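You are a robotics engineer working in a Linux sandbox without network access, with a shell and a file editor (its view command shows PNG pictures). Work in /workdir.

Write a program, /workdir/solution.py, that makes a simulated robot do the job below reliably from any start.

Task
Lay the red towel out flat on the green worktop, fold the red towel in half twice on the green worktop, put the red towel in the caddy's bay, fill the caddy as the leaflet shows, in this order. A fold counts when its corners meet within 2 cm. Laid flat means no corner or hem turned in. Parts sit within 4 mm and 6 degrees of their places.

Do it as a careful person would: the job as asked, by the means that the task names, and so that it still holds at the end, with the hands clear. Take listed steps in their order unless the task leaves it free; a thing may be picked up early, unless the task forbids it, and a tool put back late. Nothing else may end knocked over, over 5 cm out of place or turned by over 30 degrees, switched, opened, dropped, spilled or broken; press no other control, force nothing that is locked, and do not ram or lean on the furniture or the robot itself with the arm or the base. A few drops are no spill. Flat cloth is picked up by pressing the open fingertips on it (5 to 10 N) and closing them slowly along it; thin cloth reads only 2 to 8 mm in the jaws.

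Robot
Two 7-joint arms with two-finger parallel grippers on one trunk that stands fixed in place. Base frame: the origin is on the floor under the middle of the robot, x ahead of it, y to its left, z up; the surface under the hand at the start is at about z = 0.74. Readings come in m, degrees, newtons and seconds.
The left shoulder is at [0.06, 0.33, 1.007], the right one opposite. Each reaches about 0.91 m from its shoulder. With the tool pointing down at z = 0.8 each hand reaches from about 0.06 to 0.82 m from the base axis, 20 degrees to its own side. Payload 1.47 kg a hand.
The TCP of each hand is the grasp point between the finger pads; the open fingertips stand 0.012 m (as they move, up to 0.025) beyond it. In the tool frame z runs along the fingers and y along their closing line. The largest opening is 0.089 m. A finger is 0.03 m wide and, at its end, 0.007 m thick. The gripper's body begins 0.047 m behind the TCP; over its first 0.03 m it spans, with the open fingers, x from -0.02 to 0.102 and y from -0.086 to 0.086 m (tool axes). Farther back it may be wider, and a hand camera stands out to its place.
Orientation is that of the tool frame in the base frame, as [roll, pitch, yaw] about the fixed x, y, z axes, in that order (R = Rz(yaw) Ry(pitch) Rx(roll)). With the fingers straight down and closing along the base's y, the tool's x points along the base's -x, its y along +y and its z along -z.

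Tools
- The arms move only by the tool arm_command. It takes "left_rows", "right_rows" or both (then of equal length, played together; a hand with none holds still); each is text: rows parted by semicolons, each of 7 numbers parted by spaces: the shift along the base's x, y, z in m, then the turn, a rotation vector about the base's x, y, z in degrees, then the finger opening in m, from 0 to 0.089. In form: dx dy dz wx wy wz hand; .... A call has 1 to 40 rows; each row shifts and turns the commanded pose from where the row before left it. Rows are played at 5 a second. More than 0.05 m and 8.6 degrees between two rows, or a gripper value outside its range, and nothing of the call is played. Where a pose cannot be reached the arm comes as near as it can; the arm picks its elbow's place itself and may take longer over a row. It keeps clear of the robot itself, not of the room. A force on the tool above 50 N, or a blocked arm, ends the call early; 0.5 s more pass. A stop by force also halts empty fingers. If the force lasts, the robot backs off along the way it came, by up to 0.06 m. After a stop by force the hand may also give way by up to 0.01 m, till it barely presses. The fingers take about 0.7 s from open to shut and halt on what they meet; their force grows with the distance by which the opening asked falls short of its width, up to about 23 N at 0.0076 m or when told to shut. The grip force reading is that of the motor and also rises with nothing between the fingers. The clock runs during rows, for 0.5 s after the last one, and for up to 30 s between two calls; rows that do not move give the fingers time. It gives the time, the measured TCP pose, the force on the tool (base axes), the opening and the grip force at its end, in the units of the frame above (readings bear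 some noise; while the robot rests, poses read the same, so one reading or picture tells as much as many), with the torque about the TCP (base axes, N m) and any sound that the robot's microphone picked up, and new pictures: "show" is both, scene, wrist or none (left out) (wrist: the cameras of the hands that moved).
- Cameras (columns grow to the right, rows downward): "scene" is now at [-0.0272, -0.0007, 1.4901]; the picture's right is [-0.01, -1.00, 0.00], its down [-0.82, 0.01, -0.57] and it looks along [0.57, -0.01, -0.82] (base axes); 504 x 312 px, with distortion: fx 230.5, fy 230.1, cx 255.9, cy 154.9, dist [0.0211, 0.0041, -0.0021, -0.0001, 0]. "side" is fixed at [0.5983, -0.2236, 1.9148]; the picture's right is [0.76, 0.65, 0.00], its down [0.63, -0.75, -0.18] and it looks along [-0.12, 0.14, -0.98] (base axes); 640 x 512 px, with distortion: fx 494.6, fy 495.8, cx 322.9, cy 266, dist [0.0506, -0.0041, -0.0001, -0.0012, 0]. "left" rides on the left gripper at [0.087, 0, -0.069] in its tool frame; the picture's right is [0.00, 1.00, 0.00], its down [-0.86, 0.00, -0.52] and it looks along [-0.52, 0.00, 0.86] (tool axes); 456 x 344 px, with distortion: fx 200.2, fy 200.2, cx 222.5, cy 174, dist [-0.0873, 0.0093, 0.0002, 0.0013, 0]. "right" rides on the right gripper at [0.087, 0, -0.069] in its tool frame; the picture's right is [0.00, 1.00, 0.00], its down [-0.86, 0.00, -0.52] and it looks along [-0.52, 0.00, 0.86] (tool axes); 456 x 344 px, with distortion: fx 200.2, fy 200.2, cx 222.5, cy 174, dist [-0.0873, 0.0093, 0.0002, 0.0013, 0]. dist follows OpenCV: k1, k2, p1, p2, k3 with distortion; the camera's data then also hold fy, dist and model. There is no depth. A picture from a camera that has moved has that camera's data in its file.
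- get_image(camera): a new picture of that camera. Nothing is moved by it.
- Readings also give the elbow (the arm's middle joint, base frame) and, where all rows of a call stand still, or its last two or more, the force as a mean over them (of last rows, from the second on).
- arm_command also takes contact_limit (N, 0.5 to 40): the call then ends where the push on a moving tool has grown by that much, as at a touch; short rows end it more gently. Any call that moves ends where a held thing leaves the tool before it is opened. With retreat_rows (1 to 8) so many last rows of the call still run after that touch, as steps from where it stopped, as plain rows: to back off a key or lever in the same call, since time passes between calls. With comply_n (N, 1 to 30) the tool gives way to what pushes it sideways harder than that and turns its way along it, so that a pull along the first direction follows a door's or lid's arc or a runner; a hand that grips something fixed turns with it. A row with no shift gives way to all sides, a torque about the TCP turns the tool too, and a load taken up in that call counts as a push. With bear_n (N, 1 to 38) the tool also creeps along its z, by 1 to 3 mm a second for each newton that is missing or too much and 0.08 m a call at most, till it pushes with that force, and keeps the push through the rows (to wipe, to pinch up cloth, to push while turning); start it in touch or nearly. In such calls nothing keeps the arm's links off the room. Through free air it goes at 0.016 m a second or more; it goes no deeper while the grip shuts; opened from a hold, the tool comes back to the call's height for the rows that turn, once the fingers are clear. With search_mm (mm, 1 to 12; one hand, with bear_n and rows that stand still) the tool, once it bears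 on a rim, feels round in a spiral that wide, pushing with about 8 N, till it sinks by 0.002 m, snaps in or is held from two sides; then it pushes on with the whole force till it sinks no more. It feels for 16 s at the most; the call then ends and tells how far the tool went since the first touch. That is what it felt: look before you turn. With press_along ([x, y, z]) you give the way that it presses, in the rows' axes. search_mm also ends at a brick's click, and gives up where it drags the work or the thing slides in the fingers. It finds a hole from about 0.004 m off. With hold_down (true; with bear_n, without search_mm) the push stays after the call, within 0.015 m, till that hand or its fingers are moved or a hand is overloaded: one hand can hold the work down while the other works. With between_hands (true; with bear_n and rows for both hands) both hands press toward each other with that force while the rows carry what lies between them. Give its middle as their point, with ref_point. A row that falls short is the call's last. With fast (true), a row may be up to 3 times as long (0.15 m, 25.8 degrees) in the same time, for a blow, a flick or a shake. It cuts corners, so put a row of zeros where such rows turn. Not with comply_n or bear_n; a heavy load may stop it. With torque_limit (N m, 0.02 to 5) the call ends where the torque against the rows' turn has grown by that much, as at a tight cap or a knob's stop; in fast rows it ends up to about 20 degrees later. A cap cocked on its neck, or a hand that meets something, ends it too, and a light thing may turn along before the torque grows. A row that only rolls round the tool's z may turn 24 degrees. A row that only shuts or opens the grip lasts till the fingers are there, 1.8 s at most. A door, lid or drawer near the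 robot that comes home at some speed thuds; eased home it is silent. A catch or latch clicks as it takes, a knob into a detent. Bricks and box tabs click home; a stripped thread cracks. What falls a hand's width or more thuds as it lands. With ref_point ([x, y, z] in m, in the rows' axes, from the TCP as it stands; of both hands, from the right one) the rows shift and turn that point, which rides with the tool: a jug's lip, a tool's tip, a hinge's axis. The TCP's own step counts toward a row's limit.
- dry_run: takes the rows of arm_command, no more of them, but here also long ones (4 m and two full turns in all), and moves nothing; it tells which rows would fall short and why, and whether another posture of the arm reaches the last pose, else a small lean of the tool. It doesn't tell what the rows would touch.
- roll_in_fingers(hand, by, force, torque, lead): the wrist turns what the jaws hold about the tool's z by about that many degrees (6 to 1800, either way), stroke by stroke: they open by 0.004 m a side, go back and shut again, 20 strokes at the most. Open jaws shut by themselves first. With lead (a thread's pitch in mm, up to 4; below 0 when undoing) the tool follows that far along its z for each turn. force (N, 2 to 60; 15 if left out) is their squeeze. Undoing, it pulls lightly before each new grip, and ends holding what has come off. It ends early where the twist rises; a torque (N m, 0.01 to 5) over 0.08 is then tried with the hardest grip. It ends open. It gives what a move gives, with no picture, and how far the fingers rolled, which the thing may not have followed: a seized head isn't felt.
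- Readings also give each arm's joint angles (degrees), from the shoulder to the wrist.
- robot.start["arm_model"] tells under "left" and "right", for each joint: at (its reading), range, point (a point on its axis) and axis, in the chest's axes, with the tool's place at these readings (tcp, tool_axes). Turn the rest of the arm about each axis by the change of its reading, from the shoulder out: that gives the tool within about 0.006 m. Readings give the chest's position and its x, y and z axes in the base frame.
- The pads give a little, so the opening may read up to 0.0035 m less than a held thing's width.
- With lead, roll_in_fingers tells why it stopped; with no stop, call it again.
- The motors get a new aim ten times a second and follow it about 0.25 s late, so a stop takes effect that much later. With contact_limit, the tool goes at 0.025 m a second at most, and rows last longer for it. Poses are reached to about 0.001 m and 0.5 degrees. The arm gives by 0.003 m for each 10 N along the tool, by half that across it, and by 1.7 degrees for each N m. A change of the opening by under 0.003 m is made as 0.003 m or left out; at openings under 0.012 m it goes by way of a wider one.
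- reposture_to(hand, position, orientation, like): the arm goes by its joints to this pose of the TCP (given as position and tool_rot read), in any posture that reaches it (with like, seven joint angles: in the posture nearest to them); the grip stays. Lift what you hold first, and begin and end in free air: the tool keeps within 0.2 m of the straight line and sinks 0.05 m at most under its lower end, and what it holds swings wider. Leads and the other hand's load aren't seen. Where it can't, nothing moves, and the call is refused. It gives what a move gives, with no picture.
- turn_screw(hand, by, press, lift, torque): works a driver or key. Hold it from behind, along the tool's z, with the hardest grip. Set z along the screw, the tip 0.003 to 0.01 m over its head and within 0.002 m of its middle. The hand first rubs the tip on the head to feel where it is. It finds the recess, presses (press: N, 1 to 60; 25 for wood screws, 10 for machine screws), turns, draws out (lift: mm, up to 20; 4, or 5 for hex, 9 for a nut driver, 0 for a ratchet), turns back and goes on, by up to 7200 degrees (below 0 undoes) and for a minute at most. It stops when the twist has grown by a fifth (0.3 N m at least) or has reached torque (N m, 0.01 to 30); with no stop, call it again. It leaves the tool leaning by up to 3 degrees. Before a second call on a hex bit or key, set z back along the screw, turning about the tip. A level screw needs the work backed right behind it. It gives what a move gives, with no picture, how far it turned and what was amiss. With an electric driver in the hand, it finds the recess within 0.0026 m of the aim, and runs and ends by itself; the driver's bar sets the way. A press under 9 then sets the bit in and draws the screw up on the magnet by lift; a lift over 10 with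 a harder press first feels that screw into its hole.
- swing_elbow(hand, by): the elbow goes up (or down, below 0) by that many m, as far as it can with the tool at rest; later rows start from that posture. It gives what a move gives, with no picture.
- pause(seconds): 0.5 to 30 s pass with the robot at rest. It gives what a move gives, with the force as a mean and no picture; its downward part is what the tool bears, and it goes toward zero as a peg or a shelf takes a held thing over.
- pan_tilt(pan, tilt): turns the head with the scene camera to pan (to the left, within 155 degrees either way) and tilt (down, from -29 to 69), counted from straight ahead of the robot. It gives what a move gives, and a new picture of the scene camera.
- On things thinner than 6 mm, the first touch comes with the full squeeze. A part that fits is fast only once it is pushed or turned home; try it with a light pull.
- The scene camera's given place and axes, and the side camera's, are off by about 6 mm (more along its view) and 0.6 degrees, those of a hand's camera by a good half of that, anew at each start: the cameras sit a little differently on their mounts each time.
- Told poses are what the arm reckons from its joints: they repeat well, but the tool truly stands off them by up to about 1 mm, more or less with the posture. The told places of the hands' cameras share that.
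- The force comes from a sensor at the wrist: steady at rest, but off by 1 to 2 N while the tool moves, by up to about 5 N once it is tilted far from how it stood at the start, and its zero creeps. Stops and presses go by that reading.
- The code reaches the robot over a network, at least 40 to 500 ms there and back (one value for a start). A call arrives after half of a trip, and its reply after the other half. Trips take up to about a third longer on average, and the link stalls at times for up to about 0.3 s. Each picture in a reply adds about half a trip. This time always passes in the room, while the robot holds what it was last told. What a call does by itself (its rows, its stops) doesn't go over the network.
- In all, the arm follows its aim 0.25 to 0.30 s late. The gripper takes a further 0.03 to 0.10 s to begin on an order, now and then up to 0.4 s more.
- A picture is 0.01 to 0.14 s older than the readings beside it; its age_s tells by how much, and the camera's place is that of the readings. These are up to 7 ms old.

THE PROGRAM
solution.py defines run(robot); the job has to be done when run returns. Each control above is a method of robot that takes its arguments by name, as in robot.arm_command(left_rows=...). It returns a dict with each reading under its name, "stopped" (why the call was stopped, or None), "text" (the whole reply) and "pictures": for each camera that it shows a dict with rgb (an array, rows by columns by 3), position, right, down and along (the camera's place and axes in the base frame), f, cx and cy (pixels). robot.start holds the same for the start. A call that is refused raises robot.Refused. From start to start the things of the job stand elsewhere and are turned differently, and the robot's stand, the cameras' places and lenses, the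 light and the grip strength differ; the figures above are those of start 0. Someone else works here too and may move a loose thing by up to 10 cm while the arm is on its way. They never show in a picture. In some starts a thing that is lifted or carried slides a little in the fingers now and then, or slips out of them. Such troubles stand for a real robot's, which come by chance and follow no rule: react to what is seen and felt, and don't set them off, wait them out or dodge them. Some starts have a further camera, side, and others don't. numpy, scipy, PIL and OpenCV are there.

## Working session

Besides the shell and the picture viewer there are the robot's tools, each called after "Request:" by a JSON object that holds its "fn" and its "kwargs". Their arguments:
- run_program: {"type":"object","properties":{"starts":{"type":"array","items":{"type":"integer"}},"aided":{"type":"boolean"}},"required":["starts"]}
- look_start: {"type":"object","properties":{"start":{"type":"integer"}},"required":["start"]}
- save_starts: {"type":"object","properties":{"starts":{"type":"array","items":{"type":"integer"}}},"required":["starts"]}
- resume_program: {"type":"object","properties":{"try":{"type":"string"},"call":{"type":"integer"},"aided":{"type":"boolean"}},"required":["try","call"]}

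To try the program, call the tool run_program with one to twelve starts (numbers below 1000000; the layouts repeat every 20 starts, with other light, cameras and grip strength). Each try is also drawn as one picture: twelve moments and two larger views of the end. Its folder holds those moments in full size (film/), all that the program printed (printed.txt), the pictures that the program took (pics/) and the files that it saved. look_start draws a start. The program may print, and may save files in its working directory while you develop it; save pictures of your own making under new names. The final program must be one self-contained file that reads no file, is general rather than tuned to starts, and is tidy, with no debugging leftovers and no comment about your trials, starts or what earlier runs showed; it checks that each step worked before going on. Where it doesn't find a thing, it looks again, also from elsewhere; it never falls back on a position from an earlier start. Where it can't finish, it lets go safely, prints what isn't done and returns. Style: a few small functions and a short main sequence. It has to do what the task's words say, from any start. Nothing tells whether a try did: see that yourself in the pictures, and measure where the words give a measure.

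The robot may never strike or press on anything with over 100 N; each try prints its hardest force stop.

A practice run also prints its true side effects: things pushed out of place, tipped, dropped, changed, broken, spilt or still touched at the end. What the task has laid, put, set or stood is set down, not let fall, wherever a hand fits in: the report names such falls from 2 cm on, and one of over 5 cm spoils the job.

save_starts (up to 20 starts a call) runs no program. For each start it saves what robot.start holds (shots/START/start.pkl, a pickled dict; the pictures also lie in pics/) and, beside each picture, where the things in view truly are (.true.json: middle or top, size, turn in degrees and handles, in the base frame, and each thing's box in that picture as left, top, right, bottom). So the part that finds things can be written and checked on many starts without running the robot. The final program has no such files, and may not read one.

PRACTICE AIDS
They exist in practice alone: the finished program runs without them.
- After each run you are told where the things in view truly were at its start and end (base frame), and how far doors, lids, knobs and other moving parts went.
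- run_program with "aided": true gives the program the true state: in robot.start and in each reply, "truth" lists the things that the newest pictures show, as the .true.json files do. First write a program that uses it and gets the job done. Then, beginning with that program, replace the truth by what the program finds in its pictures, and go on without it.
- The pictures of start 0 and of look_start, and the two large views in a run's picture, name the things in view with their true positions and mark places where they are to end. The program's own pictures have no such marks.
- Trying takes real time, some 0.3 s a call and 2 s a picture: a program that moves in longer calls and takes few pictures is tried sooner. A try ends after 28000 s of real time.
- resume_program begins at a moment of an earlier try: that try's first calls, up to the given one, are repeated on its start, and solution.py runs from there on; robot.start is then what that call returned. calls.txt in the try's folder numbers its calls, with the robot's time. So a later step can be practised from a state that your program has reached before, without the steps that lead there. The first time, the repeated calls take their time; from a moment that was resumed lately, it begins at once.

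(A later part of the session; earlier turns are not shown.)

```bash
cd /workdir; sed -n 1,420p src/g_towel.py
```

```text
# ---------------------------------------------------------------- pinching cloth

TOUCH = TABLE + 0.029
SIDE = {LEFT: 1, RIGHT: -1}
RIDGE = 0.052


def work_corner(scene):
    """The near right corner of the place where the towel is worked on."""
    return np.array([max(scene.room.front + 0.03, 0.27), free_from(scene) + 0.035])


def stand_aside(arms, scene):
    """Take the right hand, low down, out from under the left arm and out of its view."""
    travel(arms, RIGHT, pose((max(scene.room.front + 0.1, 0.35), free_from(scene) - 0.12), 0.87, 0, OPEN), 0.87)


def slide_fingers(arms, shifts, openings, force):
    """Go through openings with the fingertips pressed on the cloth, while each hand drifts by its shift."""
    shares = np.diff([openings[0]] + openings) / (openings[-1] - openings[0])
    sway = {hand: 0.0006 * unit(arms.at(hand)[3]) for hand in shifts}
    arms.play({hand: [[*(shift * share + sway[hand] * (-1) ** n), 0, 0, 0, 0, opening]
                      for n, (opening, share) in enumerate(zip(openings, shares))] for hand, shift in shifts.items()}, bear_n=force)


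def pinch(arms, grips, shifts, force=7):
    """Set the open fingertips on the cloth and close them along it."""
    arms.move({hand: [changed(grip, (0, 0, 0.025)), grip] for hand, grip in grips.items()})
    wide = next(iter(grips.values()))[6]
    slide_fingers(arms, shifts, [wide, *np.arange(wide, 0.0125, -0.007), 0, 0], force)


def smooth_out(arms, shifts, wide):
    """Open the fingers on the cloth so that they wipe the pinched ridge flat, and lift them off."""
    slide_fingers(arms, shifts, [0, 0, 0.013, *np.linspace(0.02, wide, int(wide / 0.009) + 1)], 3.5)
    arms.move({hand: [changed(arms.at(hand), (0, 0, 0.06))] for hand in shifts}, step=0.03)


def stroke(arms, scene, points, headings):
    """The poses that take the left hand's shut fingertips through these points and turn them so, with the hand best placed."""
    def cost(poses):
        if not all(wrist_allows(LEFT, p) and reachable(LEFT, p) for p in poses):
            return np.inf
        tight = max(0.03 - min(clearance(scene, p) for p in poses), 0)
        return 50 * tight + abs(poses[0][3] - arms.at(LEFT)[3]) / 300 + max(abs(p[3] - azimuth(LEFT, p)) for p in poses) / 200

    choices = [[over_tips(in_reach(LEFT, pose(xy, TOUCH + 0.005, heading + turn, 0))) for xy, heading in zip(points, headings)]
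               for turn in range(-360, 361, 90)]
    return min(choices, key=cost)


def drag(arms, poses):
    """Press the left hand's fingertips on the cloth at the first pose and draw it along through the others."""
    travel(arms, LEFT, changed(poses[0], z=0.81), 0.85)
    arms.move({LEFT: poses[:1]}, 0.02)
    arms.move({LEFT: poses[:1] * 3 + poses}, 0.018, bear_n=5)
    arms.move({LEFT: [changed(arms.at(LEFT), (0, 0, 0.06))]}, 0.03)


def has_cloth(arms, hand):
    return arms.opening[hand] == 0 and arms.width(hand) > 0.0013


def over_tips(p):
    """The pose moved so that its shut fingertips come where its TCP was."""
    return changed(p, -0.02 * attitude(p).apply(UP)[:2])


def holding(hand, xy, z, heading, lean=0):
    """The pose whose shut fingertips are over this place, leant so far to the left of the heading."""
    return over_tips(in_reach(hand, pose(xy, z, heading, 0, lean * unit(heading + 90)), heading if z < TOUCH + 0.01 else None))


def carry(arms, paths, step=0.035, rest=0):
    if arms.move(paths, step, rest) or not all(has_cloth(arms, hand) for hand in paths):
        raise Failed("the towel slipped")


def look_at_towel(arms, scene, hand, spot, height):
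    """The towel's outline, from over this spot or else from higher up over the whole free worktop."""
    for xy, up in ((spot, height), (work_corner(scene) + [0.15, 0.25], 0.55), (work_corner(scene) + [0.15, -0.1], 0.55)):
        try:
            return Cloth(look_from(arms, hand, xy, up), scene)
        except Failed as failure:
            missing = failure
    raise missing


def survey_towel(arms, scene):
    """The towel's outline; if the first view cuts it off, from higher up and over that side."""
    spot = work_corner(scene) + [0.18, 0.27]
    cloth = look_at_towel(arms, scene, LEFT, spot, 0.5)
    if cloth.visible.all():
        return cloth
    return look_at_towel(arms, scene, LEFT, spot + 0.07 * unit(bearing(cloth.edge[~cloth.visible].mean(0) - spot)), 0.56)


def let_everything_go(arms, scene):
    """Lower whatever the hands still hold onto the free worktop, open them and take them away."""
    aloft = [hand for hand in SIDE if has_cloth(arms, hand) and arms.at(hand)[2] > TOUCH + 0.03]
    if aloft:
        middle = np.mean([arms.at(hand)[:2] for hand in aloft], axis=0)
        corner = work_corner(scene)
        shift = np.array([corner[0] + 0.15, max(middle[1], corner[1] + 0.06)]) - middle
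        over = {hand: changed(arms.at(hand), shift, z=max(arms.at(hand)[2], 0.95)) for hand in aloft}
        arms.move({hand: [changed(arms.at(hand), z=p[2]), holding(hand, p, p[2], p[3])] for hand, p in over.items()}, 0.03)
        arms.move({hand: [holding(hand, p, TOUCH + 0.005, p[3])] for hand, p in over.items()}, 0.02, contact_limit=4)
    arms.move({hand: [changed(arms.at(hand), opening=0.07)] for hand in SIDE}, rest=2)
    for hand in sorted(SIDE, key=lambda hand: -arms.at(hand)[2]):
        park(arms, hand)


# ---------------------------------------------------------------- laying the towel flat

def flaw(tip):
    """How unlike a flat corner of the towel a tip of the outline is."""
    return abs(tip.angle - 92) / 50 + 100 * tip.bent + 30 * tip.blunt + 2 * max(tip.askew - 0.38, 0)


def tug(arms, scene, cloth, goal, inward):
    """Draw the towel to a goal by the tip that points most that way; the worktop's friction rolls its folds out."""
    rim = [Tip(xy, bearing(cloth.middle - xy), 180, 0.02, 0.01, 1) for xy in cloth.edge[cloth.visible][::30]]
    for tip in sorted(cloth.tips() + rim, key=lambda tip: flaw(tip) + abs(wrap(bearing(cloth.middle - tip.xy) - inward)) / 30):
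        start = tip.xy + 0.03 * unit(tip.inward)
        turn = np.clip(wrap(inward + wrap(bearing(tip.xy - goal) - inward) / 3 - tip.inward), -80, 80)
        poses = stroke(arms, scene, [start, goal], [tip.inward, tip.inward + turn])
        if start[0] > scene.room.front + 0.015 and length(poses[0][4:6]) < 35 and clearance(scene, poses[0]) > 0.005:
            log('draw', round(flaw(tip), 2), tip)  #DEV
            return drag(arms, poses)
    raise Failed("the towel lies out of reach")


def pull_end(arms, scene, cloth, end, goal):
    """Draw the open towel to a goal by the middle of its right (0) or left (1) end; gives its new outline."""
    heading = cloth.lengthwise()
    start = cloth.sides(heading)[0][end].mean(0) + (0.03, -0.03)[end] * unit(heading)
    drag(arms, stroke(arms, scene, [start, goal], [heading, 90]))
    return survey_towel(arms, scene)


def bring_in(arms, scene, cloth):
    """Draw the open towel to where it lies along the worktop and both hands reach it; gives its new outline."""
    goal = work_corner(scene) + [TOWEL_WIDTH / 2 + 0.035, 0.03]
    for _ in range(3):
        if abs(cloth.lengthwise() - 90) > 25 or cloth.middle[1] < goal[1] + 0.25:
            cloth = pull_end(arms, scene, cloth, 1, np.array([goal[0], min(goal[1] + 0.54, scene.room.left - 0.1)]))
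        cloth = pull_end(arms, scene, cloth, 0, goal)
        if abs(cloth.lengthwise() - 90) < 8 and cloth.edge[:, 0].min() > scene.room.front + 0.012:
            break
    return cloth


def scrape(arms, scene, cloth, place):
    """Draw the towel round till a place on its hem hangs over the worktop's front edge, which opens it, and back."""
    radius, start = max(length(place - cloth.middle) - 0.11, 0.05), bearing(place - cloth.middle) % 360
    hub = np.array([scene.room.front + 0.025 + radius, free_from(scene) + 0.27])
    turns = np.linspace(start, 180, 6)
    points = [middle + radius * unit(turn) for middle, turn in zip(np.linspace(cloth.middle, hub, 6), turns)]
    log('scrape', place, start)  #DEV
    drag(arms, stroke(arms, scene, points + [points[-1] + [0.16, 0]], [*turns, 180]))


def lay_flat(arms, scene):
    """Tug the towel toward each corner of the free worktop in turn, and open its hems, till it lies flat; gives its outline."""
    room = scene.room
    near, far = max(room.front + 0.07, 0.27), min(room.front + 0.4, 0.71)
    right = free_from(scene) + 0.04
    left = min(room.left - 0.1, right + 0.62)
    goals = [((near, right), 55), ((far, left), -125), ((far, right + 0.02), 125), ((near, left), -55)]
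    stand_aside(arms, scene)
    cloth = survey_towel(arms, scene)
    for goal, inward in goals * 4:
        if cloth.is_open():
            cloth = bring_in(arms, scene, cloth)
            log('laid')  #DEV
        if not cloth.is_open():
            tug(arms, scene, cloth, np.array(goal), inward)
        elif (place := cloth.turned_in()) is None:
            return cloth
        else:
            scrape(arms, scene, cloth, place)
        cloth = survey_towel(arms, scene)
    raise Failed("the towel did not come to lie flat")


# ---------------------------------------------------------------- folding

def fingertips(p):
    return p[:3] + 0.025 * attitude(p).apply(UP)


def tipped(point, heading, opening=0, lean=(0, 0)):
    """The pose whose fingertips are at this point."""
    p = pose(point, point[2], heading, opening, lean)
    return changed(p, p[:3] - fingertips(p))


def on_line(middle, z, heading, span):
    """The poses of both hands on the ends of a line, cameras facing apart."""
    ends = {hand: middle + side * unit(heading) * span / 2 for hand, side in SIDE.items()}
    return {hand: holding(hand, end, z, turnable(hand, end, heading + 90 - SIDE[hand] * 90)) for hand, end in ends.items()}


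def pinch_ridge(arms, cloth, grips):
    """Pinch the cloth with both hands at these poses, set right by a close look."""
    for hand, z in ((LEFT, 0.92), (RIGHT, 0.83)):
        travel(arms, hand, changed(grips[hand], z=z), 0.86)
    arms.move({hand: [changed(grip, z=0.83)] for hand, grip in grips.items()})
    grips = {hand: changed(grip, cloth.drift(arms.look(hand), grip[:2]), opening=RIDGE) for hand, grip in grips.items()}
    if np.isnan(list(grips.values())).any():
        raise Failed("the towel has been moved")
    log('aim', [np.round(g[:2]*1000,1).tolist() for g in grips.values()])  #DEV
    for aside in (0, 0.003, -0.003):
        pinch(arms, {hand: changed(grip, aside * unit(grip[3] + 90)) for hand, grip in grips.items()}, dict.fromkeys(grips, np.zeros(2)))
        log('pinched', [arms.width(h) for h in grips])  #DEV
        grips = {hand: grip for hand, grip in grips.items() if not 0.0013 < arms.width(hand) < 0.008}
        if not grips:
            return
        smooth_out(arms, dict.fromkeys(grips, np.zeros(2)), RIDGE)
    raise Failed("the fold line could not be pinched")


def fold_lengthwise(arms, scene, flat):
    """Lift the towel by its long middle line, so that the halves hang together, and draw them out as a strip."""
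    ends = flat.halving_line(90, 0.016)
    span, heading = length(ends[1] - ends[0]), bearing(ends[1] - ends[0])
    pinch_ridge(arms, flat, on_line(ends.mean(0), TOUCH + 0.002, heading, span))
    hang_at, half = work_corner(scene) + [0.21, TOWEL_LENGTH / 2], TOWEL_WIDTH / 2
    path = (0, half + 0.006), (0.015, half - 0.015), (half + 0.02, 0.021), (half + 0.055, 0.003)
    legs = [on_line(ends.mean(0), 0.83, heading, span)] + [on_line(hang_at - [back, 0], TOUCH + up, 90, span) for back, up in path]
    carry(arms, {hand: [leg[hand] for leg in legs[:2]] for hand in SIDE}, 0.03, 3)
    carry(arms, {hand: [leg[hand] for leg in legs[2:]] for hand in SIDE}, 0.025)
    arms.move({LEFT: [changed(legs[-1][LEFT], (-0.3 * RIDGE, 0), opening=0.6 * RIDGE)]}, 0.006, 1)
    arms.move({LEFT: [changed(arms.at(LEFT), (-0.01, 0), z=0.92)]}, 0.025)
    SNAP(arms, 'doubled')  #DEV


def take_end(arms):
    """Change the right hand's hold from the strip's corner to the middle of its end, with the left hand's help."""
    corner = np.append(fingertips(arms.at(RIGHT))[:2] + [0.04, 0], TABLE + 0.075)
    carry(arms, {RIGHT: [tipped(corner, -90)]}, 0.02)
    astride = tipped(corner + [0, 0.036, -0.035], 90, 0.07, (0, -45))
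    away = -0.09 * attitude(astride).apply(UP)
    travel(arms, LEFT, changed(astride, away), 0.9)
    arms.move({LEFT: [astride]}, 0.02)
    carry(arms, {LEFT: [changed(astride, opening=0.03), changed(astride, opening=0)]}, rest=2)
    arms.move({RIGHT: [tipped(corner, -90, 0.025)]}, rest=1)
    arms.move({RIGHT: [tipped(corner + [0, -0.05, 0.03], -90, 0.025)]}, 0.025)
    rise = np.array([0.03, 0, 0.137])
    take = tipped(corner + rise + [0, DEEPER, -0.057], -90, 0, (0, 70))
    carry(arms, {LEFT: [changed(astride, rise, opening=0)]}, 0.025)
    for aside in (0.018, 0.028, 0.008):
        round_end = changed(take, (-aside, 0), opening=OPEN)
        arms.move({RIGHT: [changed(round_end, -0.09 * attitude(take).apply(UP))]}, rest=2)
        arms.move({RIGHT: [round_end]}, 0.02)
        arms.move({RIGHT: [changed(take, (-aside / 2, 0), opening=0.055), changed(take, opening=0.03), take]}, rest=2)
        log('pinched', [arms.width(h) for h in SIDE])  #DEV
        if 0.00225 < arms.width(RIGHT) < 0.0045:
            break
        arms.move({RIGHT: [changed(take, opening=0.05)]}, rest=1)
    else:
        raise Failed("the strip's end was not caught")
    arms.move({LEFT: [changed(astride, rise, opening=0.03)]}, rest=1)
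    arms.move({LEFT: [changed(astride, rise + away, opening=0.03)]}, 0.025)
    arms.look(RIGHT)  #DEV


def draw_strip(arms, scene):
    """Draw the strip straight, up to the caddy; gives the far corner of its free end and its bearing."""
    park(arms, LEFT)
    x, y, _ = fingertips(arms.at(RIGHT))
    goal = on_caddy(scene.caddy, box(*CADDY_HALF))[:, 1].max() - 0.03
    carry(arms, {RIGHT: [tipped((x, y - 0.03, TABLE + 0.19), -90), tipped((x, goal, TABLE + 0.17), 0)]}, 0.025)
    strip = look_at_towel(arms, scene, LEFT, (x + 0.02, goal + 0.29), 0.3)
    park(arms, LEFT)
    return strip.far_left()


def fold_over(arms, corner, heading, margins):
    """Turn the held end over onto the free one, again till the stripes show that they meet, and let go."""
    def at(across, along, z):
        return tipped(np.append(corner + turned([across, along], heading + 90), TABLE + z), heading - 90)

    hold, half = np.array([0.066, 0.043 + DEEPER]), TOWEL_LENGTH / 2 - 0.005
    for attempt in range(3):
        across, reach = hold[0], half - hold[1]
        back = [at(across, half - 0.75 * reach, 0.55 * reach), at(across, half - 0.2 * reach, 0.95 * reach), at(across, half + 0.04, 0.9 * reach)]
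        arc = [at(across, half - ahead * reach, up * reach) for ahead, up in ((0, 1.1), (0.63, 0.8), (0.88, 0.45), (0.95, 0.2))]
        carry(arms, {RIGHT: (back if attempt else []) + arc + [at(*hold, 0.016)]}, 0.02, 1)
        beyond = overhang(arms.look(RIGHT), corner, heading + 90, margins)
        log('landing', hold * 1000, beyond * 1000)  #DEV
        if (abs(beyond + 0.003) < 0.012).all():
            break
        hold += (beyond + 0.003) * [1, 0.6]
    here, way = arms.at(RIGHT), unit(heading)
    arms.move({RIGHT: [changed(here, 0.008 * way, opening=0.02)]}, rest=2)
    arms.move({RIGHT: [changed(here, 0.045 * way, z=here[2] + up, opening=0.02) for up in (0, 0.07)]}, 0.012)


def fold_twice(arms, scene, flat):
    """Fold the flat towel along its length and then across it; gives the place of the stack."""
    fold_lengthwise(arms, scene, flat)
    take_end(arms)
    corner, heading = draw_strip(arms, scene)
    log('corner', corner * 1000, heading, flat.margins() * 1000)  #DEV
    fold_over(arms, corner, heading, flat.margins())
    return corner + turned([0.075, 0.1], heading + 90)


# ---------------------------------------------------------------- stowing

def look_at_stack(arms, scene, spot):
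    """The outline of the twice folded towel, which is only this small if its layers cover each other."""
    stack = look_at_towel(arms, scene, RIGHT, spot, 0.27)
    size = np.ptp(stack.frame(0)[1], axis=0)
    log('stack', size * 1000)  #DEV
    if (abs(size - [TOWEL_WIDTH / 2, TOWEL_LENGTH / 2]) > [0.018, 0.012]).any():
        raise Failed("the towel's corners do not meet")
    return stack


def raise_end(arms, corner, heading):
    """Raise the pinched end of the stack; if a layer stays behind, lower it again. Tells whether it is up."""
    low = arms.at(RIGHT)
    carry(arms, {RIGHT: [in_reach(RIGHT, changed(low, (0, 0, 0.1)), heading)]}, 0.02, 2)
    plan = Plan(arms.look(RIGHT), corner - 0.2, corner + 0.2, step=0.002)
    under = (abs(turned(plan.xy - corner, -heading - 90) - [0.055, 0.0]) < [0.045, 0.02]).all(-1)
    log('left behind', np.mean(plan.red[under] > 0.45).round(2))  #DEV
    SNAP(arms, 'raised')  #DEV
    if np.mean(plan.red[under] > 0.45) < 0.12:
        return True
    arms.move({RIGHT: [changed(low, (0, 0, 0.003))]}, 0.015)
    return False


def take_stack(arms, scene, spot):
    """Pinch all four layers at the end with the corners, whose finger stays where it is, and raise that end."""
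    for inset in (0.018, 0.011, 0.022, 0.015):
        stack = look_at_stack(arms, scene, spot)
        spot, (corner, heading) = stack.middle, stack.far_left()
        grip = pose(corner + turned([inset + OPEN / 2, 0.02], heading + 90), TOUCH + 0.005, heading, OPEN)
        travel(arms, RIGHT, changed(grip, z=0.83), 0.86)
        if not length(stack.drift(arms.look(RIGHT), grip[:2])) < 0.008:
            continue
        to_corner = OPEN / 2 * unit(heading - 90)
        pinch(arms, {RIGHT: grip}, {RIGHT: to_corner}, 10)
        log('pinched', [arms.width(RIGHT)])  #DEV
        if 0.004 < arms.width(RIGHT) < 0.0118 and raise_end(arms, corner, heading):
            return
        smooth_out(arms, {RIGHT: -to_corner}, 0.088)
    raise Failed("the folded towel could not be picked up")


def lay_in_bay(arms, scene):
    """Draw the held stack in over the caddy's rim, set its end down and open the fingers away from the corners."""
    def over_bay(ahead, z, lean, aside=0.0):
        return in_reach(RIGHT, pose(on_caddy(scene.caddy, BAY) + turned([ahead, -aside], way), z, way, 0, lean * unit(way)), way)

    way, here = -45 + wrap(scene.caddy[2] + 135, 180), arms.at(RIGHT)
    carry(arms, {RIGHT: [in_reach(RIGHT, changed(here, z=1.0, lean=20 * unit(here[3])), here[3]), over_bay(-0.1, 1.03, 30)]}, 0.03, 2)
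    SNAP(arms, 'hanging')  #DEV
    carry(arms, {RIGHT: [over_bay(-0.1, 0.95, 30), over_bay(-0.01, 0.85, 25), over_bay(0.06, 0.8, 20), over_bay(0.085, 0.783, 15, 0.03)]}, 0.02)
    SNAP(arms, 'in bay')  #DEV
    arms.move({RIGHT: [changed(arms.at(RIGHT), OPEN / 2 * unit(way + 90), opening=OPEN)]}, 0.005, 1)
    arms.move({RIGHT: [changed(arms.at(RIGHT), (0, 0, 0.06))]}, 0.03)


def towel_in_bay(arms, scene):
    """The points of the red patch that lies most in the bay, if there is one, and which of them are in the bay."""
    middle = on_caddy(scene.caddy, BAY)
    plan = Plan(look_from(arms, RIGHT, middle + [0.02, 0], 0.34), middle - 0.25, middle + 0.25, RIM - 0.015, 0.002)
    in_bay = (abs(turned(plan.xy - middle, -scene.caddy[2])) < BAY_HALF + 0.006).all(-1)
    patches = blobs(ndimage.binary_closing(ndimage.binary_opening(plan.red > 0.7), iterations=4), 500)
    patch = max((p for p in patches if (p & in_bay).sum() > 300), key=lambda p: (p & in_bay).sum(), default=in_bay & False)
    log('bay', patch.sum(), (patch & ~in_bay).sum())  #DEV
    return plan.xy[patch], in_bay[patch]


def stow(arms, scene, spot):
    """Put the folded towel that lies round a spot in the caddy's bay."""
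    scene = scene._replace(caddy=locate_caddy(arms, scene.room))
    take_stack(arms, scene, spot)
    lay_in_bay(arms, scene)
    _, inside = towel_in_bay(arms, scene)
    log('stowed')  #DEV
    if inside.sum() < 4000 or (~inside).sum() > 100:
        raise Failed("the towel did not come to lie in the bay")


# ---------------------------------------------------------------- starting over

def shake_out(arms, scene, hand, spot, z, heading):
    """Lift the towel by its top layer at a spot, which undoes its folds, and draw it out on the free worktop."""
    grip = in_reach(hand, pose(spot, z, turnable(hand, spot, heading), 0.045), heading)
    travel(arms, hand, changed(grip, (0, 0, 0.05)), 0.9)
    pinch(arms, {hand: grip}, {hand: np.zeros(2)})
    log('shake', hand, arms.width(hand))  #DEV
    if has_cloth(arms, hand):
        way = ((0.12, 0.2), 1.2), ((0.12, 0.22), 1.05), ((0.17, 0.42 if hand == LEFT else 0.3), TOUCH + 0.02)
        arms.move({hand: [holding(hand, spot, 0.9, grip[3])] + [holding(hand, work_corner(scene) + xy, up, grip[3]) for xy, up in way]}, 0.03)
    arms.move({hand: [changed(arms.at(hand), opening=0.055)]}, rest=2)
    park(arms, hand)


def unfold(arms, scene):
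    """Take the towel out of the bay, and out of its folds."""
    points, inside = towel_in_bay(arms, scene)
    if inside.any():
        shake_out(arms, scene, RIGHT, points[inside][length(points[inside] - points[inside].mean(0)).argmin()], TOUCH + 0.03, 0)
    stand_aside(arms, scene)
    cloth = survey_towel(arms, scene)
    if not cloth.is_open():
        tip = cloth.edge[(cloth.edge @ unit(55)).argmax()]
        outward = bearing(tip - cloth.middle)
        shake_out(arms, scene, LEFT, tip - 0.04 * unit(outward), TOUCH + 0.007, outward)


def put_towel_away(arms, scene):
```

```bash
cd /workdir; sed -n 420,440p src/g_towel.py; cat src/f_cloth.py; cat src/e_scene.py
```

```text
def put_towel_away(arms, scene):
    """Lay the towel flat, fold it twice and stow it, from the beginning again if a step does not work out."""
    for attempt in range(4):
        try:
            if attempt:
                scene = scene._replace(caddy=locate_caddy(arms, scene.room))
                unfold(arms, scene)
            flat = lay_flat(arms, scene)
            return stow(arms, scene, fold_twice(arms, scene, flat))
        except Failed as failure:
            print(f"Attempt {attempt + 1} with the towel ended: {failure}.")
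            log('FAILED', failure); SNAP(arms, 'failed')  #DEV
            let_everything_go(arms, scene)
    raise Failed("the towel did not work out")


# ---------------------------------------------------------------- seeing the towel

TOWEL_LENGTH, TOWEL_WIDTH, STRIPE_PITCH = 0.45, 0.30, 0.05
Tip = namedtuple("Tip", "xy inward angle blunt bent askew")


class Cloth:
    """The towel's outline on the worktop, as a view shows it, with a point each millimetre."""

    def __init__(self, view, scene):
        room = scene.room
        self.plan = plan = Plan(view, (room.front - 0.06, free_from(scene) - 0.2), (room.front + 0.57, room.left), TABLE + 0.002)
        off_caddy = (abs(turned(plan.xy - scene.caddy[:2], -scene.caddy[2])) > CADDY_HALF + 0.012).any(-1)
        off_leaflet = (plan.xy[..., 0] < room.leaflet_foot - 0.015) | (plan.xy[..., 1] > room.leaflet_left + 0.03)
        cover = np.exp(plan.light - worktop_nearby(plan, plan.light)) * (plan.red + 1.5 * plan.blue)
        red = ((cover > 0.37) | (plan.red > 0.6)) & ndimage.binary_dilation(plan.red > 0.6, iterations=13)
        red &= off_caddy & off_leaflet & (plan.xy[..., 0] > room.front + 0.004)
        patches = blobs(ndimage.binary_opening(ndimage.binary_closing(red, iterations=2), iterations=2), 1500)
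        if not patches:
            raise Failed("the towel was not found")
        self.mask = ndimage.binary_fill_holes(patches[0])
        self.middle, self.area = plan.xy[self.mask].mean(0), self.mask.sum() * plan.step ** 2
        cells = max(cv2.findContours(np.uint8(self.mask), cv2.RETR_EXTERNAL, cv2.CHAIN_APPROX_NONE)[0], key=len)[:, 0, ::-1]
        self.edge = evenly(ndimage.gaussian_filter1d(plan.low + cells * plan.step, 1.5, axis=0, mode="wrap"))
        self.visible = plan.sample(ndimage.binary_erosion(plan.seen, iterations=5) * 1.0, self.edge) > 0.5

    def tips(self):
        """The pointed places of the outline."""
        before, after = (np.roll(self.edge, k, axis=0) - self.edge for k in (25, -25))
        opening = (bearing(before.T) - bearing(after.T)) % 360
        sharpest = (opening == ndimage.minimum_filter1d(opening, 45, mode="wrap")) & (opening < 140)
        in_view = ndimage.minimum_filter1d(self.visible, 51, mode="wrap")
        return [self.tip_at(index) for index in np.flatnonzero(sharpest & in_view)]

    def tip_at(self, index):
        sides = [self.edge.take(index + way * np.arange(8, 45), axis=0, mode="wrap") for way in (-1, 1)]
        middles = [side.mean(0) for side in sides]
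        ways = [np.linalg.svd(side - m)[2][0] for side, m in zip(sides, middles)]
        ways = [way * np.sign(way @ (m - self.edge[index])) for way, m in zip(ways, middles)]
        bent = max(np.std((side - m) @ turned(way, 90)) for side, m, way in zip(sides, middles, ways))
        meeting = middles[0] + ways[0] * np.linalg.lstsq(np.array([ways[0], -ways[1]]).T, middles[1] - middles[0], rcond=None)[0][0]
        near = self.edge.take(index + np.arange(-20, 21), axis=0, mode="wrap")
        angle = (bearing(ways[0]) - bearing(ways[1])) % 360
        inward = bearing(ways[1]) + angle / 2
        xy = near[(near @ unit(inward)).argmin()]
        return Tip(xy, inward, angle, length(near - meeting).min(), bent, self.askew(xy + 0.04 * unit(inward), inward + 45))

    def askew(self, xy, heading):
        """How little the stripes round a place run along and across a heading, from 0 to 2."""
        near = ndimage.binary_erosion(self.mask & self.plan.seen, iterations=4) & (length(self.plan.xy - xy) < 0.045)
        along, across = np.gradient(self.plan.red)
        slope = (along + 1j * across)[near] * np.exp(-1j * np.radians(heading))
        return 1 - np.sum(abs(slope) ** 2 * np.cos(4 * np.angle(slope))) / (np.sum(abs(slope) ** 2) + 1e-9)

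    def frame(self, heading):
        """The bearing, near this one, of a side of the rectangle round the outline, and the outline along and across it."""
        heading += wrap(cv2.minAreaRect(np.float32(self.edge * 1000))[2] - heading, 90)
        return heading, turned(self.edge - self.middle, -heading)

    def lengthwise(self):
        """The bearing, from 0 to 180, of the outline's longer sides."""
        heading, local = self.frame(0)
        return (heading + 90 * np.ptp(local, axis=0).argmax()) % 180

    def thread(self, heading):
        """A map of the distance along the weave in about this direction, read from the stripes that cross it."""
        plain = (self.plan.xy - self.middle) @ unit(heading)
        inner = ndimage.binary_erosion(self.mask, iterations=3) & self.plan.seen
        wave = np.where(inner, self.plan.red - self.plan.red[inner].mean(), 0) * np.exp(-2j * np.pi * plain / STRIPE_PITCH)
        wave = ndimage.gaussian_filter(wave, 22)
        usual = wave[inner].mean()
        return plain + (np.angle(usual) + np.angle(wave / usual)) * STRIPE_PITCH / (2 * np.pi)

    def sides(self, heading):
        """For the outline's two sides that face against and along a heading: their points and their places on the weave."""
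        heading, local = self.frame(heading)
        low, high = local.min(0), local.max(0)
        between = (local[:, 1] > low[1] + 0.035) & (local[:, 1] < high[1] - 0.035)
        sides = [self.edge[between & (way * local[:, 0] > 0)] for way in (-1, 1)]
        thread = self.thread(heading)
        return sides, [self.plan.sample(thread, side) for side in sides], thread

    def is_open(self):
        return self.area > 0.86 * TOWEL_LENGTH * TOWEL_WIDTH

    def turned_in(self):
        """Where the outline falls most short of a rectangle of the weave that has the towel's size; None if it lies flat."""
        heading = self.lengthwise()
        (_, ends, along), (_, hems, across) = self.sides(heading), self.sides(heading + 90)
        low = np.array([np.percentile(places[0], 25) for places in (ends, hems)])
        high = np.array([np.percentile(places[1], 75) for places in (ends, hems)])
        full = outline((low + high) / 2 + box(*(high - low) / 2), 100)
        shown = np.stack([self.plan.sample(thread, self.edge) for thread in (along, across)], -1)
        gaps = np.nan_to_num(length(full[:, None] - shown), nan=1)
        worst = gaps[gaps.min(1).argmax()]
        log('flat', round(worst.min() * 1000, 1), high - low)  #DEV
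        if worst.min() > 0.0075 or (high - low < [TOWEL_LENGTH - 0.017, TOWEL_WIDTH - 0.017]).any() or not self.visible.all():
            return self.edge[worst.argmin()]
        return None

    def halving_line(self, heading, inset):
        """The ends, so far inside the outline, of the thread in about this direction that halves the cloth."""
        _, ends, thread = self.sides(heading + 90)
        half = np.mean([np.median(end) for end in ends])
        heading = self.frame(heading)[0]
        inside = [side + way * inset * unit(heading) for side, way in zip(self.sides(heading)[0], (1, -1))]
        return np.array([side[np.argsort(abs(self.plan.sample(thread, side) - half))[:15]].mean(0) for side in inside])

    def margins(self):
        """The places on the weave of the near side and of the right end."""
        return np.array([np.median(self.sides(heading)[1][0]) for heading in (0, 90)])

    def far_left(self):
        """The corner between the outline's far side and its left end, and the bearing of that side."""
        tip, heading = self.edge[(self.edge @ unit(55)).argmax()], 90.0
        for reach in (0.03, 0.012, 0.006):
            across, along = turned(self.edge - tip, -heading - 90).T
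            side, end = (abs(across) < reach) & (abs(along - 0.085) < 0.07), (abs(along) < reach) & (abs(across - 0.05) < 0.035)
            if min(side.sum(), end.sum()) < 30:
                raise Failed("the towel's end is out of shape")
            slope, offset = np.polyfit(along[side], across[side], 1)
            tip, heading = tip + turned([offset, np.median(along[end])], heading + 90), heading - np.degrees(slope)
        return tip, heading

    def drift(self, view, xy):
        """How far a closer view shows the cloth round a place from where this one does; NaN if it is not there."""
        close = Plan(view, xy - 0.08, xy + 0.08, self.plan.z, 0.002)

        def likeness(shift):
            both = np.array([close.red, self.plan.sample(self.plan.red, close.xy - shift)]).reshape(2, -1)
            return np.corrcoef(both[:, np.isfinite(both).all(0)])[0, 1]

        shift = climb(likeness, np.zeros(2), 0.003)
        log('drift', shift * 1000, round(likeness(shift), 2))  #DEV
        return shift if likeness(shift) > 0.7 else np.full(2, np.nan)


def overhang(view, corner, heading, margins):
    """How far a top layer with these margins reaches beyond the sides that leave a corner along and across a heading."""
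    plan = Plan(view, corner - 0.2, corner + 0.2, TABLE + 0.006)
    local = turned(plan.xy - corner, -heading)
    window = plan.seen & (abs(local - [0.065, 0.125]) < 0.05).all(-1) & (plan.red > 0.1)
    if window.sum() < 2000:
        raise Failed("the fold did not come to lie on the towel")
    pale = np.maximum(np.median(plan.red[window]) - plan.red[window], 0)
    wave = -pale @ np.exp(-2j * np.pi * local[window] / STRIPE_PITCH)
    return wrap(np.angle(wave) * STRIPE_PITCH / (2 * np.pi) - margins, STRIPE_PITCH)


def evenly(loop):
    """A closed line with its points a millimetre apart."""
    loop = np.vstack([loop, loop[:1]])
    along = np.append(0, np.cumsum(length(np.diff(loop, axis=0))))
    return np.stack([np.interp(np.arange(0, along[-1], 0.001), along, values) for values in loop.T], -1)


# ---------------------------------------------------------------- keeping clear, looking about

def shell(low, high):
    """Points on the faces of a box, about 2 cm apart."""
    axes = [np.linspace(a, b, int((b - a) / 0.02) + 2) for a, b in zip(low, high)]
    points = np.stack(np.meshgrid(*axes), -1).reshape(-1, 3)
    return points[(np.isclose(points, low) | np.isclose(points, high)).any(1)]


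HAND_BODY = np.vstack([shell((-0.02, -0.086, -0.077), (0.102, 0.086, -0.047)),
                       shell((-0.05, -0.06, -0.15), (0.115, 0.06, -0.077))])


def hand_points(p, load=None):
    half = max(p[6] / 2, load.radius if load else 0)
    finger = np.array([[x, half + y, z] for x in (-0.015, 0.015) for y, z in ((0.008, 0.015), (0.012, -0.015), (0.03, -0.045))])
    points = [HAND_BODY, finger, finger * [1, -1, 1]]
    if load:
        points.append(surface([(0, load.radius), (0.04, load.radius)], Place(load.grip * UP, -UP)))
    return attitude(p).apply(np.vstack(points)) + p[:3]


def clearance(scene, p, load=None, but=None):
    """The gap between the hand with its load and the walls, leaflet, caddy and condiments other than one."""
    room, points = scene.room, hand_points(p, load)
    x, y, z = points.T
    leaflet = [0.94 * (room.leaflet_foot - x) + 0.34 * (z - TABLE), y - room.leaflet_left, room.right + 0.1 - y, z - TABLE - 0.27]
    local = turned(points[:, :2] - scene.caddy[:2], -scene.caddy[2])
    caddy, stowed = [*(abs(local) - CADDY_HALF).T, z - RIM], [*(abs(local - BAY) - BAY_HALF + 0.02).T, z - RIM - 0.02]
    gaps = [y - room.right, room.left - y, room.leaflet_foot + 0.2 - x, *(np.max(sides, axis=0) for sides in (leaflet, caddy, stowed))]
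    for item, place in scene.places:
        if item is not but:
            up = np.clip((points - place.foot) @ place.axis, 0, item.height - item.radius)
            gaps.append(length(points - place.foot - np.outer(up, place.axis)) - item.radius)
    return np.min(gaps)


def wrist_allows(hand, p):
    return abs(p[3] - azimuth(hand, p)) < 168


def viewpoint(hand, xy, height, heading=0.0):
    """The pose whose camera sees this place from above, at this height over the worktop."""
    way = unit(heading)
    for lean in (20, 12, 4, -4, -12):
        back = 0.087 - 0.0015 * lean + height * np.tan(np.radians(lean - 15))
        p = pose(xy - way * back, TABLE + height - 0.095, heading, OPEN, way * lean)
        if wrist_out(hand, p) > 0.15:
            break
    return in_reach(hand, p)


def go_to_rest(arms, hands):
    arms.move({hand: [in_reach(hand, changed(arms.at(hand), z=1.1)), changed(REST[hand], z=1.15, heading=arms.at(hand)[3], lean=(0, 0))]
               for hand in hands})
    for hand in hands:
        arms.unwind(hand, REST[hand])


def travel(arms, hand, goal, over):
    """Go to a pose: up, across at no less than a height, and down; by way of the rest pose if the arm winds up."""
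    def falls_short():
        start = arms.at(hand)
        return arms.move({hand: [in_reach(hand, changed(p, z=max(start[2], goal[2], over))) for p in (start, goal)] + [goal]})

    if falls_short() or arms.twisted(hand):
        log('RECOVER', hand)  #DEV
        go_to_rest(arms, [hand])
        if falls_short():
            raise Failed(f"the {hand} hand did not get to its place")


def look_from(arms, hand, xy, height, heading=0.0, over=0.95):
    travel(arms, hand, viewpoint(hand, np.asarray(xy, float), height, heading), over)
    return arms.look(hand)


Scene = namedtuple("Scene", "room caddy places")
REST = {LEFT: pose((0.33, 0.3), 1.27, 0, OPEN, (20, 0)), RIGHT: pose((0.33, -0.33), 1.27, 0, OPEN, (20, 0))}


def park(arms, hand):
    travel(arms, hand, in_reach(hand, pose((0.38, 1.1 * SHOULDER[hand][1]), 1.12, 0, OPEN)), 0.95)


def get_ready(arms):
    """Bring both hands to rest above the worktop, cameras forward, survey it and check the cameras."""
    go_to_rest(arms, REST)
    views = {hand: arms.look(hand) for hand in REST}
    room = find_room(views.values())
    scene = Scene(room, locate_caddy(arms, room, [views[RIGHT]]), [])
    log(scene)  #DEV
    for hand in REST:
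        calibrate(arms, scene, hand)
    return scene


def locate_caddy(arms, room, views=(), empty=range(4)):
    spots = [(room.front + x, room.right + y) for x, y in ((0.17, 0.45), (0.22, 0.35), (0.2, 0.55))]
    for view in chain(views, (look_from(arms, RIGHT, spot, 0.42) for spot in spots)):
        caddy = find_caddy(view, room, empty)
        if caddy is not None:
            return caddy
    raise Failed("the caddy was not found")


def calibrate(arms, scene, hand):
    """Find where the hand's camera sits, from its fingertips against the bare worktop."""
    for x, y in ((0.2, 0.0), (0.26, 0.05), (0.23, -0.03)):
        spot = (scene.room.front + x, free_from(scene) + 0.1 + y)
        travel(arms, hand, in_reach(hand, pose(spot, 0.86, 0, OPEN)), 1.05)
        shift, contrast = camera_shift(arms.look(hand), arms.width(hand))
        log('shift', hand, shift * 1000, contrast)  #DEV
        if contrast > 0.3 and length(shift) < 0.015:
            arms.camera_shift[hand] = shift
            break
    park(arms, hand)


def free_from(scene):
    """The y from which the worktop, to the left of the caddy and the leaflet, is free for the towel."""
    return max(on_caddy(scene.caddy, box(*CADDY_HALF))[:, 1].max() + 0.04, scene.room.leaflet_left + 0.08)
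```

```bash
cd /workdir; cat src/h_fill.py; cat src/d_items.py
```

```text
# ---------------------------------------------------------------- filling the caddy

OVER_ITEMS = 0.95


def survey_items(arms, room, index):
    """The caddy and the condiments, looking on from further places until the one that is due is found."""
    spots = [(0.17, 0.45, 0), (0.2, 0.2, 0), (0.2, 0.33, 90), (0.12, 0.3, 0), (0.22, 0.7, 0)]
    views = []
    for x, y, heading in spots:
        views.append(look_from(arms, RIGHT, (room.front + x, room.right + y), 0.44, heading))
        if len(views) < 2:
            continue
        caddy = locate_caddy(arms, room, views, range(index, 4))
        done = [(item, Place(np.append(hole, HOLE_FLOOR), UP)) for item, hole in zip(LEAFLET_ORDER[:index], on_caddy(caddy, HOLES))]
        loose = [(item, find_item(views[-2:], room, caddy, item)) for item in LEAFLET_ORDER[index:]]
        if loose[0][1]:
            return Scene(room, caddy, done + [pair for pair in loose if pair[1]])
    raise Failed(f"the {LEAFLET_ORDER[index].name} was not found")


def best_grip(scene, item, xy, z, liked):
    """The pose for the fingers round a standing item whose heading leaves the hand the most room."""
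    poses = [pose(xy, z + item.grip, heading, 2 * item.radius + 0.022) for heading in range(-180, 190, 10)]
    return max((p for p in poses if wrist_allows(RIGHT, p)),
               key=lambda p: min(clearance(scene, p, but=item), 0.03) - 3e-5 * abs(p[3] - liked))


def aim_at_hole(arms, scene, index, seat):
    """The seating pose, corrected by a close look at the hole, or None if the hole is not there."""
    travel(arms, RIGHT, changed(seat, z=OVER_ITEMS, opening=OPEN), OVER_ITEMS)
    plan = Plan(arms.look(RIGHT), seat[:2] - 0.06, seat[:2] + 0.06, RIM, 0.0005)
    hole = seat[:2]
    for margin in (0.005, 0.0012):
        hole = climb(lambda xy: hole_contrast(plan, xy, index, margin), hole, margin)
    log('hole', hole, hole - seat[:2], hole_contrast(plan, hole, index, 0.002))  #DEV
    return changed(seat, hole - seat[:2]) if hole_contrast(plan, hole, index, 0.002) > 7 else None


def aim_at_item(arms, scene, item, grip):
    """The gripping pose, corrected by a close look from above, or None if the item does not stand there."""
    travel(arms, RIGHT, changed(grip, z=grip[2] + 0.256 - item.height, opening=OPEN), OVER_ITEMS)
    place = find_item([arms.look(RIGHT)], scene.room, scene.caddy, item, grip[:2])
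    if place is None or length(place.foot[:2] - grip[:2]) > 0.012:
        return None
    return changed(grip, place.foot[:2] - grip[:2])


def pick_up(arms, scene, item, grip):
    grip = aim_at_item(arms, scene, item, grip)
    return grip is not None and not arms.move({RIGHT: [changed(grip, (0, 0, 0.06))]}) and close_on(arms, item, grip)


def close_on(arms, item, grip):
    arms.move({RIGHT: [grip]}, step=0.01, contact_limit=6)
    if arms.at(RIGHT)[2] > grip[2] + 0.006:
        return False
    arms.move({RIGHT: [changed(arms.at(RIGHT), opening=0)]}, rest=1)
    return holds(arms, item)


def holds(arms, item):
    return 1.4 * item.radius < arms.width(RIGHT) < 2 * item.radius + 0.004


def carrying_path(scene, item, start, goal):
    """The shortest way that keeps clear of the other things and over the worktop; a high one if no low one does."""
    def room_along(path):
        poses = np.vstack([np.linspace(a, b, 8) for a, b in zip([start] + path, path)])
        return min(min(clearance(scene, p, item, item), p[0] - scene.room.front - 0.025) for p in poses)

    middle = (start + goal) / 2
    detours = sorted(grid((-0.12, -0.12), (0.13, 0.13), 0.04).reshape(-1, 2), key=length)
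    paths = [[changed(middle, d, heading=h), goal] for d in detours for h in (middle[3], goal[3], start[3])]
    least = min(0.008, room_along([start]), clearance(scene, goal, item, item)) - 0.001
    high = [changed(p, z=HOLE_FLOOR + 0.17 + item.grip) for p in (start, goal)] + [goal]
    return next((path for path in paths if room_along(path) > least), high)


def lower_into_hole(arms, item, seat):
    """Lower the held item till it rests, feeling for the hole if it meets the rim; tells whether it is in."""
    def inside():
        return holds(arms, item) and arms.at(RIGHT)[2] < seat[2] + 0.02

    arms.move({RIGHT: [changed(seat, (0, 0, 0.034))]})
    arms.move({RIGHT: [changed(seat, (0, 0, -0.004))]}, step=0.008, contact_limit=4)
    if holds(arms, item) and not inside():
        arms.play({RIGHT: [[0] * 7] * 3}, bear_n=8, search_mm=5)
    if inside() and arms.at(RIGHT)[2] > seat[2] + 0.003:
        arms.move({RIGHT: [changed(arms.at(RIGHT), z=seat[2] - 0.002)]}, step=0.008, contact_limit=8)
    return inside()


def let_go(arms, item):
    here = changed(arms.at(RIGHT), opening=2 * item.radius + 0.022)
    arms.move({RIGHT: [here]}, rest=2)
    arms.move({RIGHT: [changed(here, -0.07 * attitude(here).apply(UP))]}, step=0.025)


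def set_down(arms, item, p):
    """Put the held item on what lies under a pose."""
    if not arms.move({RIGHT: [changed(p, (0, 0, 0.025))]}, step=0.02):
        arms.move({RIGHT: [changed(p, (0, 0, -0.008))]}, step=0.008, contact_limit=3)
    let_go(arms, item)


def move_to_hole(arms, scene, index):
    """One go at taking a standing item to its hole; tells whether it was felt to go in and is seen there."""
    item, place = scene.places[index]
    seat = best_grip(scene, item, on_caddy(scene.caddy, HOLES[index]), HOLE_FLOOR, 110)
    seat = aim_at_hole(arms, scene, index, seat)
    if seat is None or not pick_up(arms, scene, item, best_grip(scene, item, place.foot, place.foot[2], seat[3])):
        let_go(arms, item)
        return False
    taken, seat = arms.at(RIGHT), changed(seat, opening=0)
    start, goal = (changed(p, z=RIM + 0.014 + item.grip) for p in (taken, seat))
    path = carrying_path(scene, item, start, goal)
    log('path', np.array(path)[:, :4].round(3).tolist())  #DEV
    arms.move({RIGHT: [start] + path}, step=0.02)
    seated = holds(arms, item) and lower_into_hole(arms, item, seat)
    if holds(arms, item) and not seated:
        arms.move({RIGHT: path[::-1] + [start]}, step=0.02)
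        set_down(arms, item, taken)
    else:
        let_go(arms, item)
    return seated and aim_at_item(arms, scene, item, seat) is not None


def lying_grips(item, place):
    """Poses for the fingers round a lying item, each with its distance from the foot, its lean toward it and its turn."""
    way = place.axis[:2]
    for lean, turn in ((28, 0), (18, 0), (0, 0), (0, 180), (15, 180), (-15, 0), (-15, 180)):
        for up in item.height * np.array([0.5, 0.4, 0.6, 0.25]):
            xy = place.foot[:2] + way * (up + lean / 3000)
            grip = pose(xy, place.foot[2] + 0.008, turnable(RIGHT, xy, bearing(way) + turn), 2 * item.radius + 0.014, -way * lean)
            if reachable(RIGHT, grip) and (lean < 18 or up > 0.3 * item.height):
                yield grip, up, lean, turn


def stand_up(arms, scene, index):
    """Set a lying item upright on the free worktop; from a tight place it is first only laid there."""
    item, place = scene.places[index]
    grips = [(min(clearance(scene, grip, but=item), 0.006), grip, *more) for grip, *more in lying_grips(item, place)]
    room, grip, up, lean, turn = max(grips, key=lambda g: g[0], default=[-1] * 5)
    log('stand_up', room, grip, up, lean, turn)  #DEV
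    if room < -0.012:
        raise Failed(f"the {item.name} lies where the hand does not fit")
    travel(arms, RIGHT, changed(grip, (0, 0, 0.1)), 1.0)
    arms.move({RIGHT: [changed(grip, (0, 0, 0.04))]}, 0.02)
    if not close_on(arms, item, grip):
        return let_go(arms, item)
    spot = np.array([max(scene.room.front + 0.16, 0.44), free_from(scene) + 0.1])
    facing = azimuth(RIGHT, spot)
    heading = facing + np.copysign(turn * 0.6, grip[3] - facing)
    laid = pose(spot, TABLE + item.radius + 0.008, heading, 0, turned(grip[4:6], heading - grip[3]))
    path = [changed(p, z=0.96, opening=0) for p in (grip, laid)] + [changed(laid, z=0.88)]
    if lean >= 18:
        laid = pose(spot, TABLE + up + 0.008, facing, 0, unit(facing) * (90 - lean))
        path.append(changed(laid, z=0.88))
    arms.move({RIGHT: [in_reach(RIGHT, p) for p in path]}, step=0.03)
    set_down(arms, item, laid) if holds(arms, item) else let_go(arms, item)


def is_seated(scene, index):
    item, place = scene.places[index]
    return place.axis[2] > 0.5 and length(place.foot[:2] - on_caddy(scene.caddy, HOLES[index])) < 0.006


def fill_hole(arms, room, index):
    for _ in range(8):
        scene = survey_items(arms, room, index)
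        item, place = scene.places[index]
        log('fill', item.name, place, arms.things.get(item.name, {}).get('centre'), scene.caddy)  #DEV
        if place.axis[2] < 0.5:
            stand_up(arms, scene, index)
        elif is_seated(scene, index) or move_to_hole(arms, scene, index):
            return
    raise Failed(f"the {item.name} did not go into its hole")


# ---------------------------------------------------------------- finding the condiments

def worktop_nearby(plan, layer):
    """What a layer reads on the bare worktop round each cell."""
    bare = (abs(plan.red) < 0.09) & (abs(plan.red + plan.blue) < 0.13) & (plan.light > -0.6)
    return ndimage.uniform_filter(np.where(bare, layer, 0), 70) / (ndimage.uniform_filter(bare * 1.0, 70) + 1e-3)


def is_red(plan):
    return ramp(plan.red, 0.35, 0.85)


def is_yellow(plan):
    return ramp(-plan.blue, 0.15, 0.6) * ramp(plan.red, 0.7, 0.5)


def is_black(plan):
    return ramp(worktop_nearby(plan, plan.light) - plan.light, 0.2, 0.6) * ramp(plan.red, 0.35, 0.2)


def is_silvery(plan):
    pale = plan.red + plan.blue
    return ramp(pale, worktop_nearby(plan, pale) + 0.04, 0.2) * ramp(plan.red, 0.28, 0.2) * ramp(plan.light, -0.7, -0.4)


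# A part is a colour test and a convex profile of (height, radius) pairs; grip is the TCP's height over the foot.
Item = namedtuple("Item", "name radius height grip parts")
BOTTLE = [(0.001, 0.018), (0.005, 0.0235), (0.099, 0.0235), (0.131, 0.0173)]
NOZZLE = [(0.131, 0.007), (0.156, 0.002)]
POT = [(0.001, 0.0185), (0.058, 0.0185)]
CAP = [(0.068, 0.019), (0.083, 0.013)]
LEAFLET_ORDER = (
    Item("ketchup bottle", 0.0235, 0.156, 0.114, [(is_red, NOZZLE), (is_red, BOTTLE)]),
    Item("mustard bottle", 0.0235, 0.156, 0.114, [(is_yellow, NOZZLE), (is_yellow, BOTTLE)]),
    Item("salt pot", 0.019, 0.083, 0.068, [(is_silvery, CAP), (is_silvery, POT)]),
    Item("pepper pot", 0.019, 0.083, 0.068, [(is_silvery, CAP), (is_black, POT)]),
)
Place = namedtuple("Place", "foot axis")


def surface(profile, place):
    """Points on the rings of a profile that is set on a place."""
    first = np.cross(place.axis, [1, 0, 0] if abs(place.axis[2]) > 0.5 else UP)
    frame = np.array([first, np.cross(place.axis, first)]) / length(first)
    return np.vstack([place.foot + height * place.axis + circle(radius) @ frame for height, radius in profile])


def ground_under(caddy, xy, radius=0.0):
    """Height of what a thing of this radius rests on: the worktop, the towel in the bay, the rack or a hole's floor."""
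    local = turned(xy - caddy[:2], -caddy[2])
    if (abs(local) > CADDY_HALF).any():
        return TABLE
    if local[0] < RACK_EDGE:
        return HOLE_FLOOR + 0.004
    in_hole = (length(HOLES - local) < 0.006) & (np.array(HOLE_RADII) > radius)
    return HOLE_FLOOR if radius and in_hole.any() else RIM


def item_colours(plan, room, caddy, item):
    """For each part, +1 where its colour shows, -1 where another does, and 0 where that tells nothing."""
    x, y = np.moveaxis(plan.xy, -1, 0)
    beyond = (x < room.front + 0.01) | (x > room.leaflet_foot - 0.012) | (y < room.right + 0.012)
    over_caddy = (abs(turned(plan.xy - caddy[:2], -caddy[2])) < CADDY_HALF + 0.02).all(-1)
    doubtful = {is_red: over_caddy & (plan.red < 1.15), is_yellow: False, is_silvery: beyond, is_black: beyond}
    colours = [(np.nan_to_num(2 * test(plan) - 1), doubtful[test]) for test, _ in item.parts]
    return [np.where(doubt, np.minimum(colour, 0), colour) for colour, doubt in colours]


def silhouette_match(plan, colours, item, place):
    """For each part, the sum of its colour over its silhouette, and the silhouette's area."""
    hulls = [plan.cells(plan.shadow(surface(profile, place))) for _, profile in item.parts]
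    low = np.maximum(np.vstack(hulls).min(0).astype(int) - 2, 0)
    window = tuple(slice(a, max(a, b)) for a, b in zip(low, np.vstack(hulls).max(0).astype(int) + 3))
    covered = np.zeros(plan.seen[window].shape)
    sums = np.zeros((len(hulls), 2))
    for index, hull in enumerate(hulls if covered.size else []):
        mask = np.zeros(covered.shape, np.uint8)
        cv2.fillConvexPoly(mask, cv2.convexHull(np.int32((hull - low)[:, ::-1] * 16)), 255, cv2.LINE_AA, 4)
        share = np.maximum(mask / 255 - covered, 0)
        covered += share
        sums[index] = np.sum(share * colours[index][window]), np.sum(share * plan.seen[window])
    return sums


def item_guesses(plan, colours, item):
    """Rough middles of the item, standing (x, y) and lying (x, y, bearing), from the patches of its colours."""
    patches = ndimage.binary_opening(np.max(colours, axis=0) > 0, iterations=4)
    for patch in [p for p in blobs(patches, 400) if (colours[0][p] > 0).sum() > 150][:5]:
        seen_at = plan.xy[patch].mean(0)
        standing, lying = (seen_at + (plan.eye[:2] - seen_at) * up / (plan.eye[2] - TABLE) for up in (0.55 * item.height, item.radius))
        way = bearing(np.linalg.svd(plan.xy[patch] - seen_at, full_matrices=False)[2][0])
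        yield from (standing, np.append(lying, way), np.append(lying, way + 180))


def find_item(views, room, caddy, item, guess=None):
    """The item's place, standing or lying, or None; with a guess it is only sought there."""
    def place_of(v):
        if len(v) == 2:
            return Place(np.append(v, ground_under(caddy, v, item.radius)), UP)
        foot = v[:2] - unit(v[2]) * item.height / 2
        return Place(np.append(foot, ground_under(caddy, v[:2]) + item.radius), np.append(unit(v[2]), 0))

    def match(v):
        return sum(silhouette_match(plan, c, item, place_of(v)) for plan, c in zip(plans, colours))

    def convincing(sums):
        if guess is not None:
            return (sums[:, 0] > 0.4 * sums[:, 1] + 200).any()
        return sums[:, 0].sum() > 0.4 * sums[:, 1].sum() and sums[-1, 0] > 0.15 * sums[-1, 1] + 20

    window = [(room.front - 0.08, room.right - 0.06), (room.leaflet_foot + 0.1, room.leaflet_left + 0.35)]
    plans = [Plan(view, *(window if guess is None else (guess[:2] - 0.16, guess[:2] + 0.16))) for view in views]
    colours = [item_colours(plan, room, caddy, item) for plan in plans]
    guesses = [guess] if guess is not None else [g for plan, c in zip(plans, colours) for g in item_guesses(plan, c, item)]
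    fits = [climb(lambda v: match(v)[:, 0].sum() / 1000, g, np.array([0.008, 0.008, 8])[:len(g)]) for g in guesses]
    log('item', item.name, [(v.round(3).tolist(), match(v).round().tolist()) for v in sorted(fits, key=lambda v: -match(v)[:, 0].sum())[:3]])  #DEV
    fits = [v for v in fits if convincing(match(v))]
    return place_of(max(fits, key=lambda v: match(v)[:, 0].sum())) if fits else None
```

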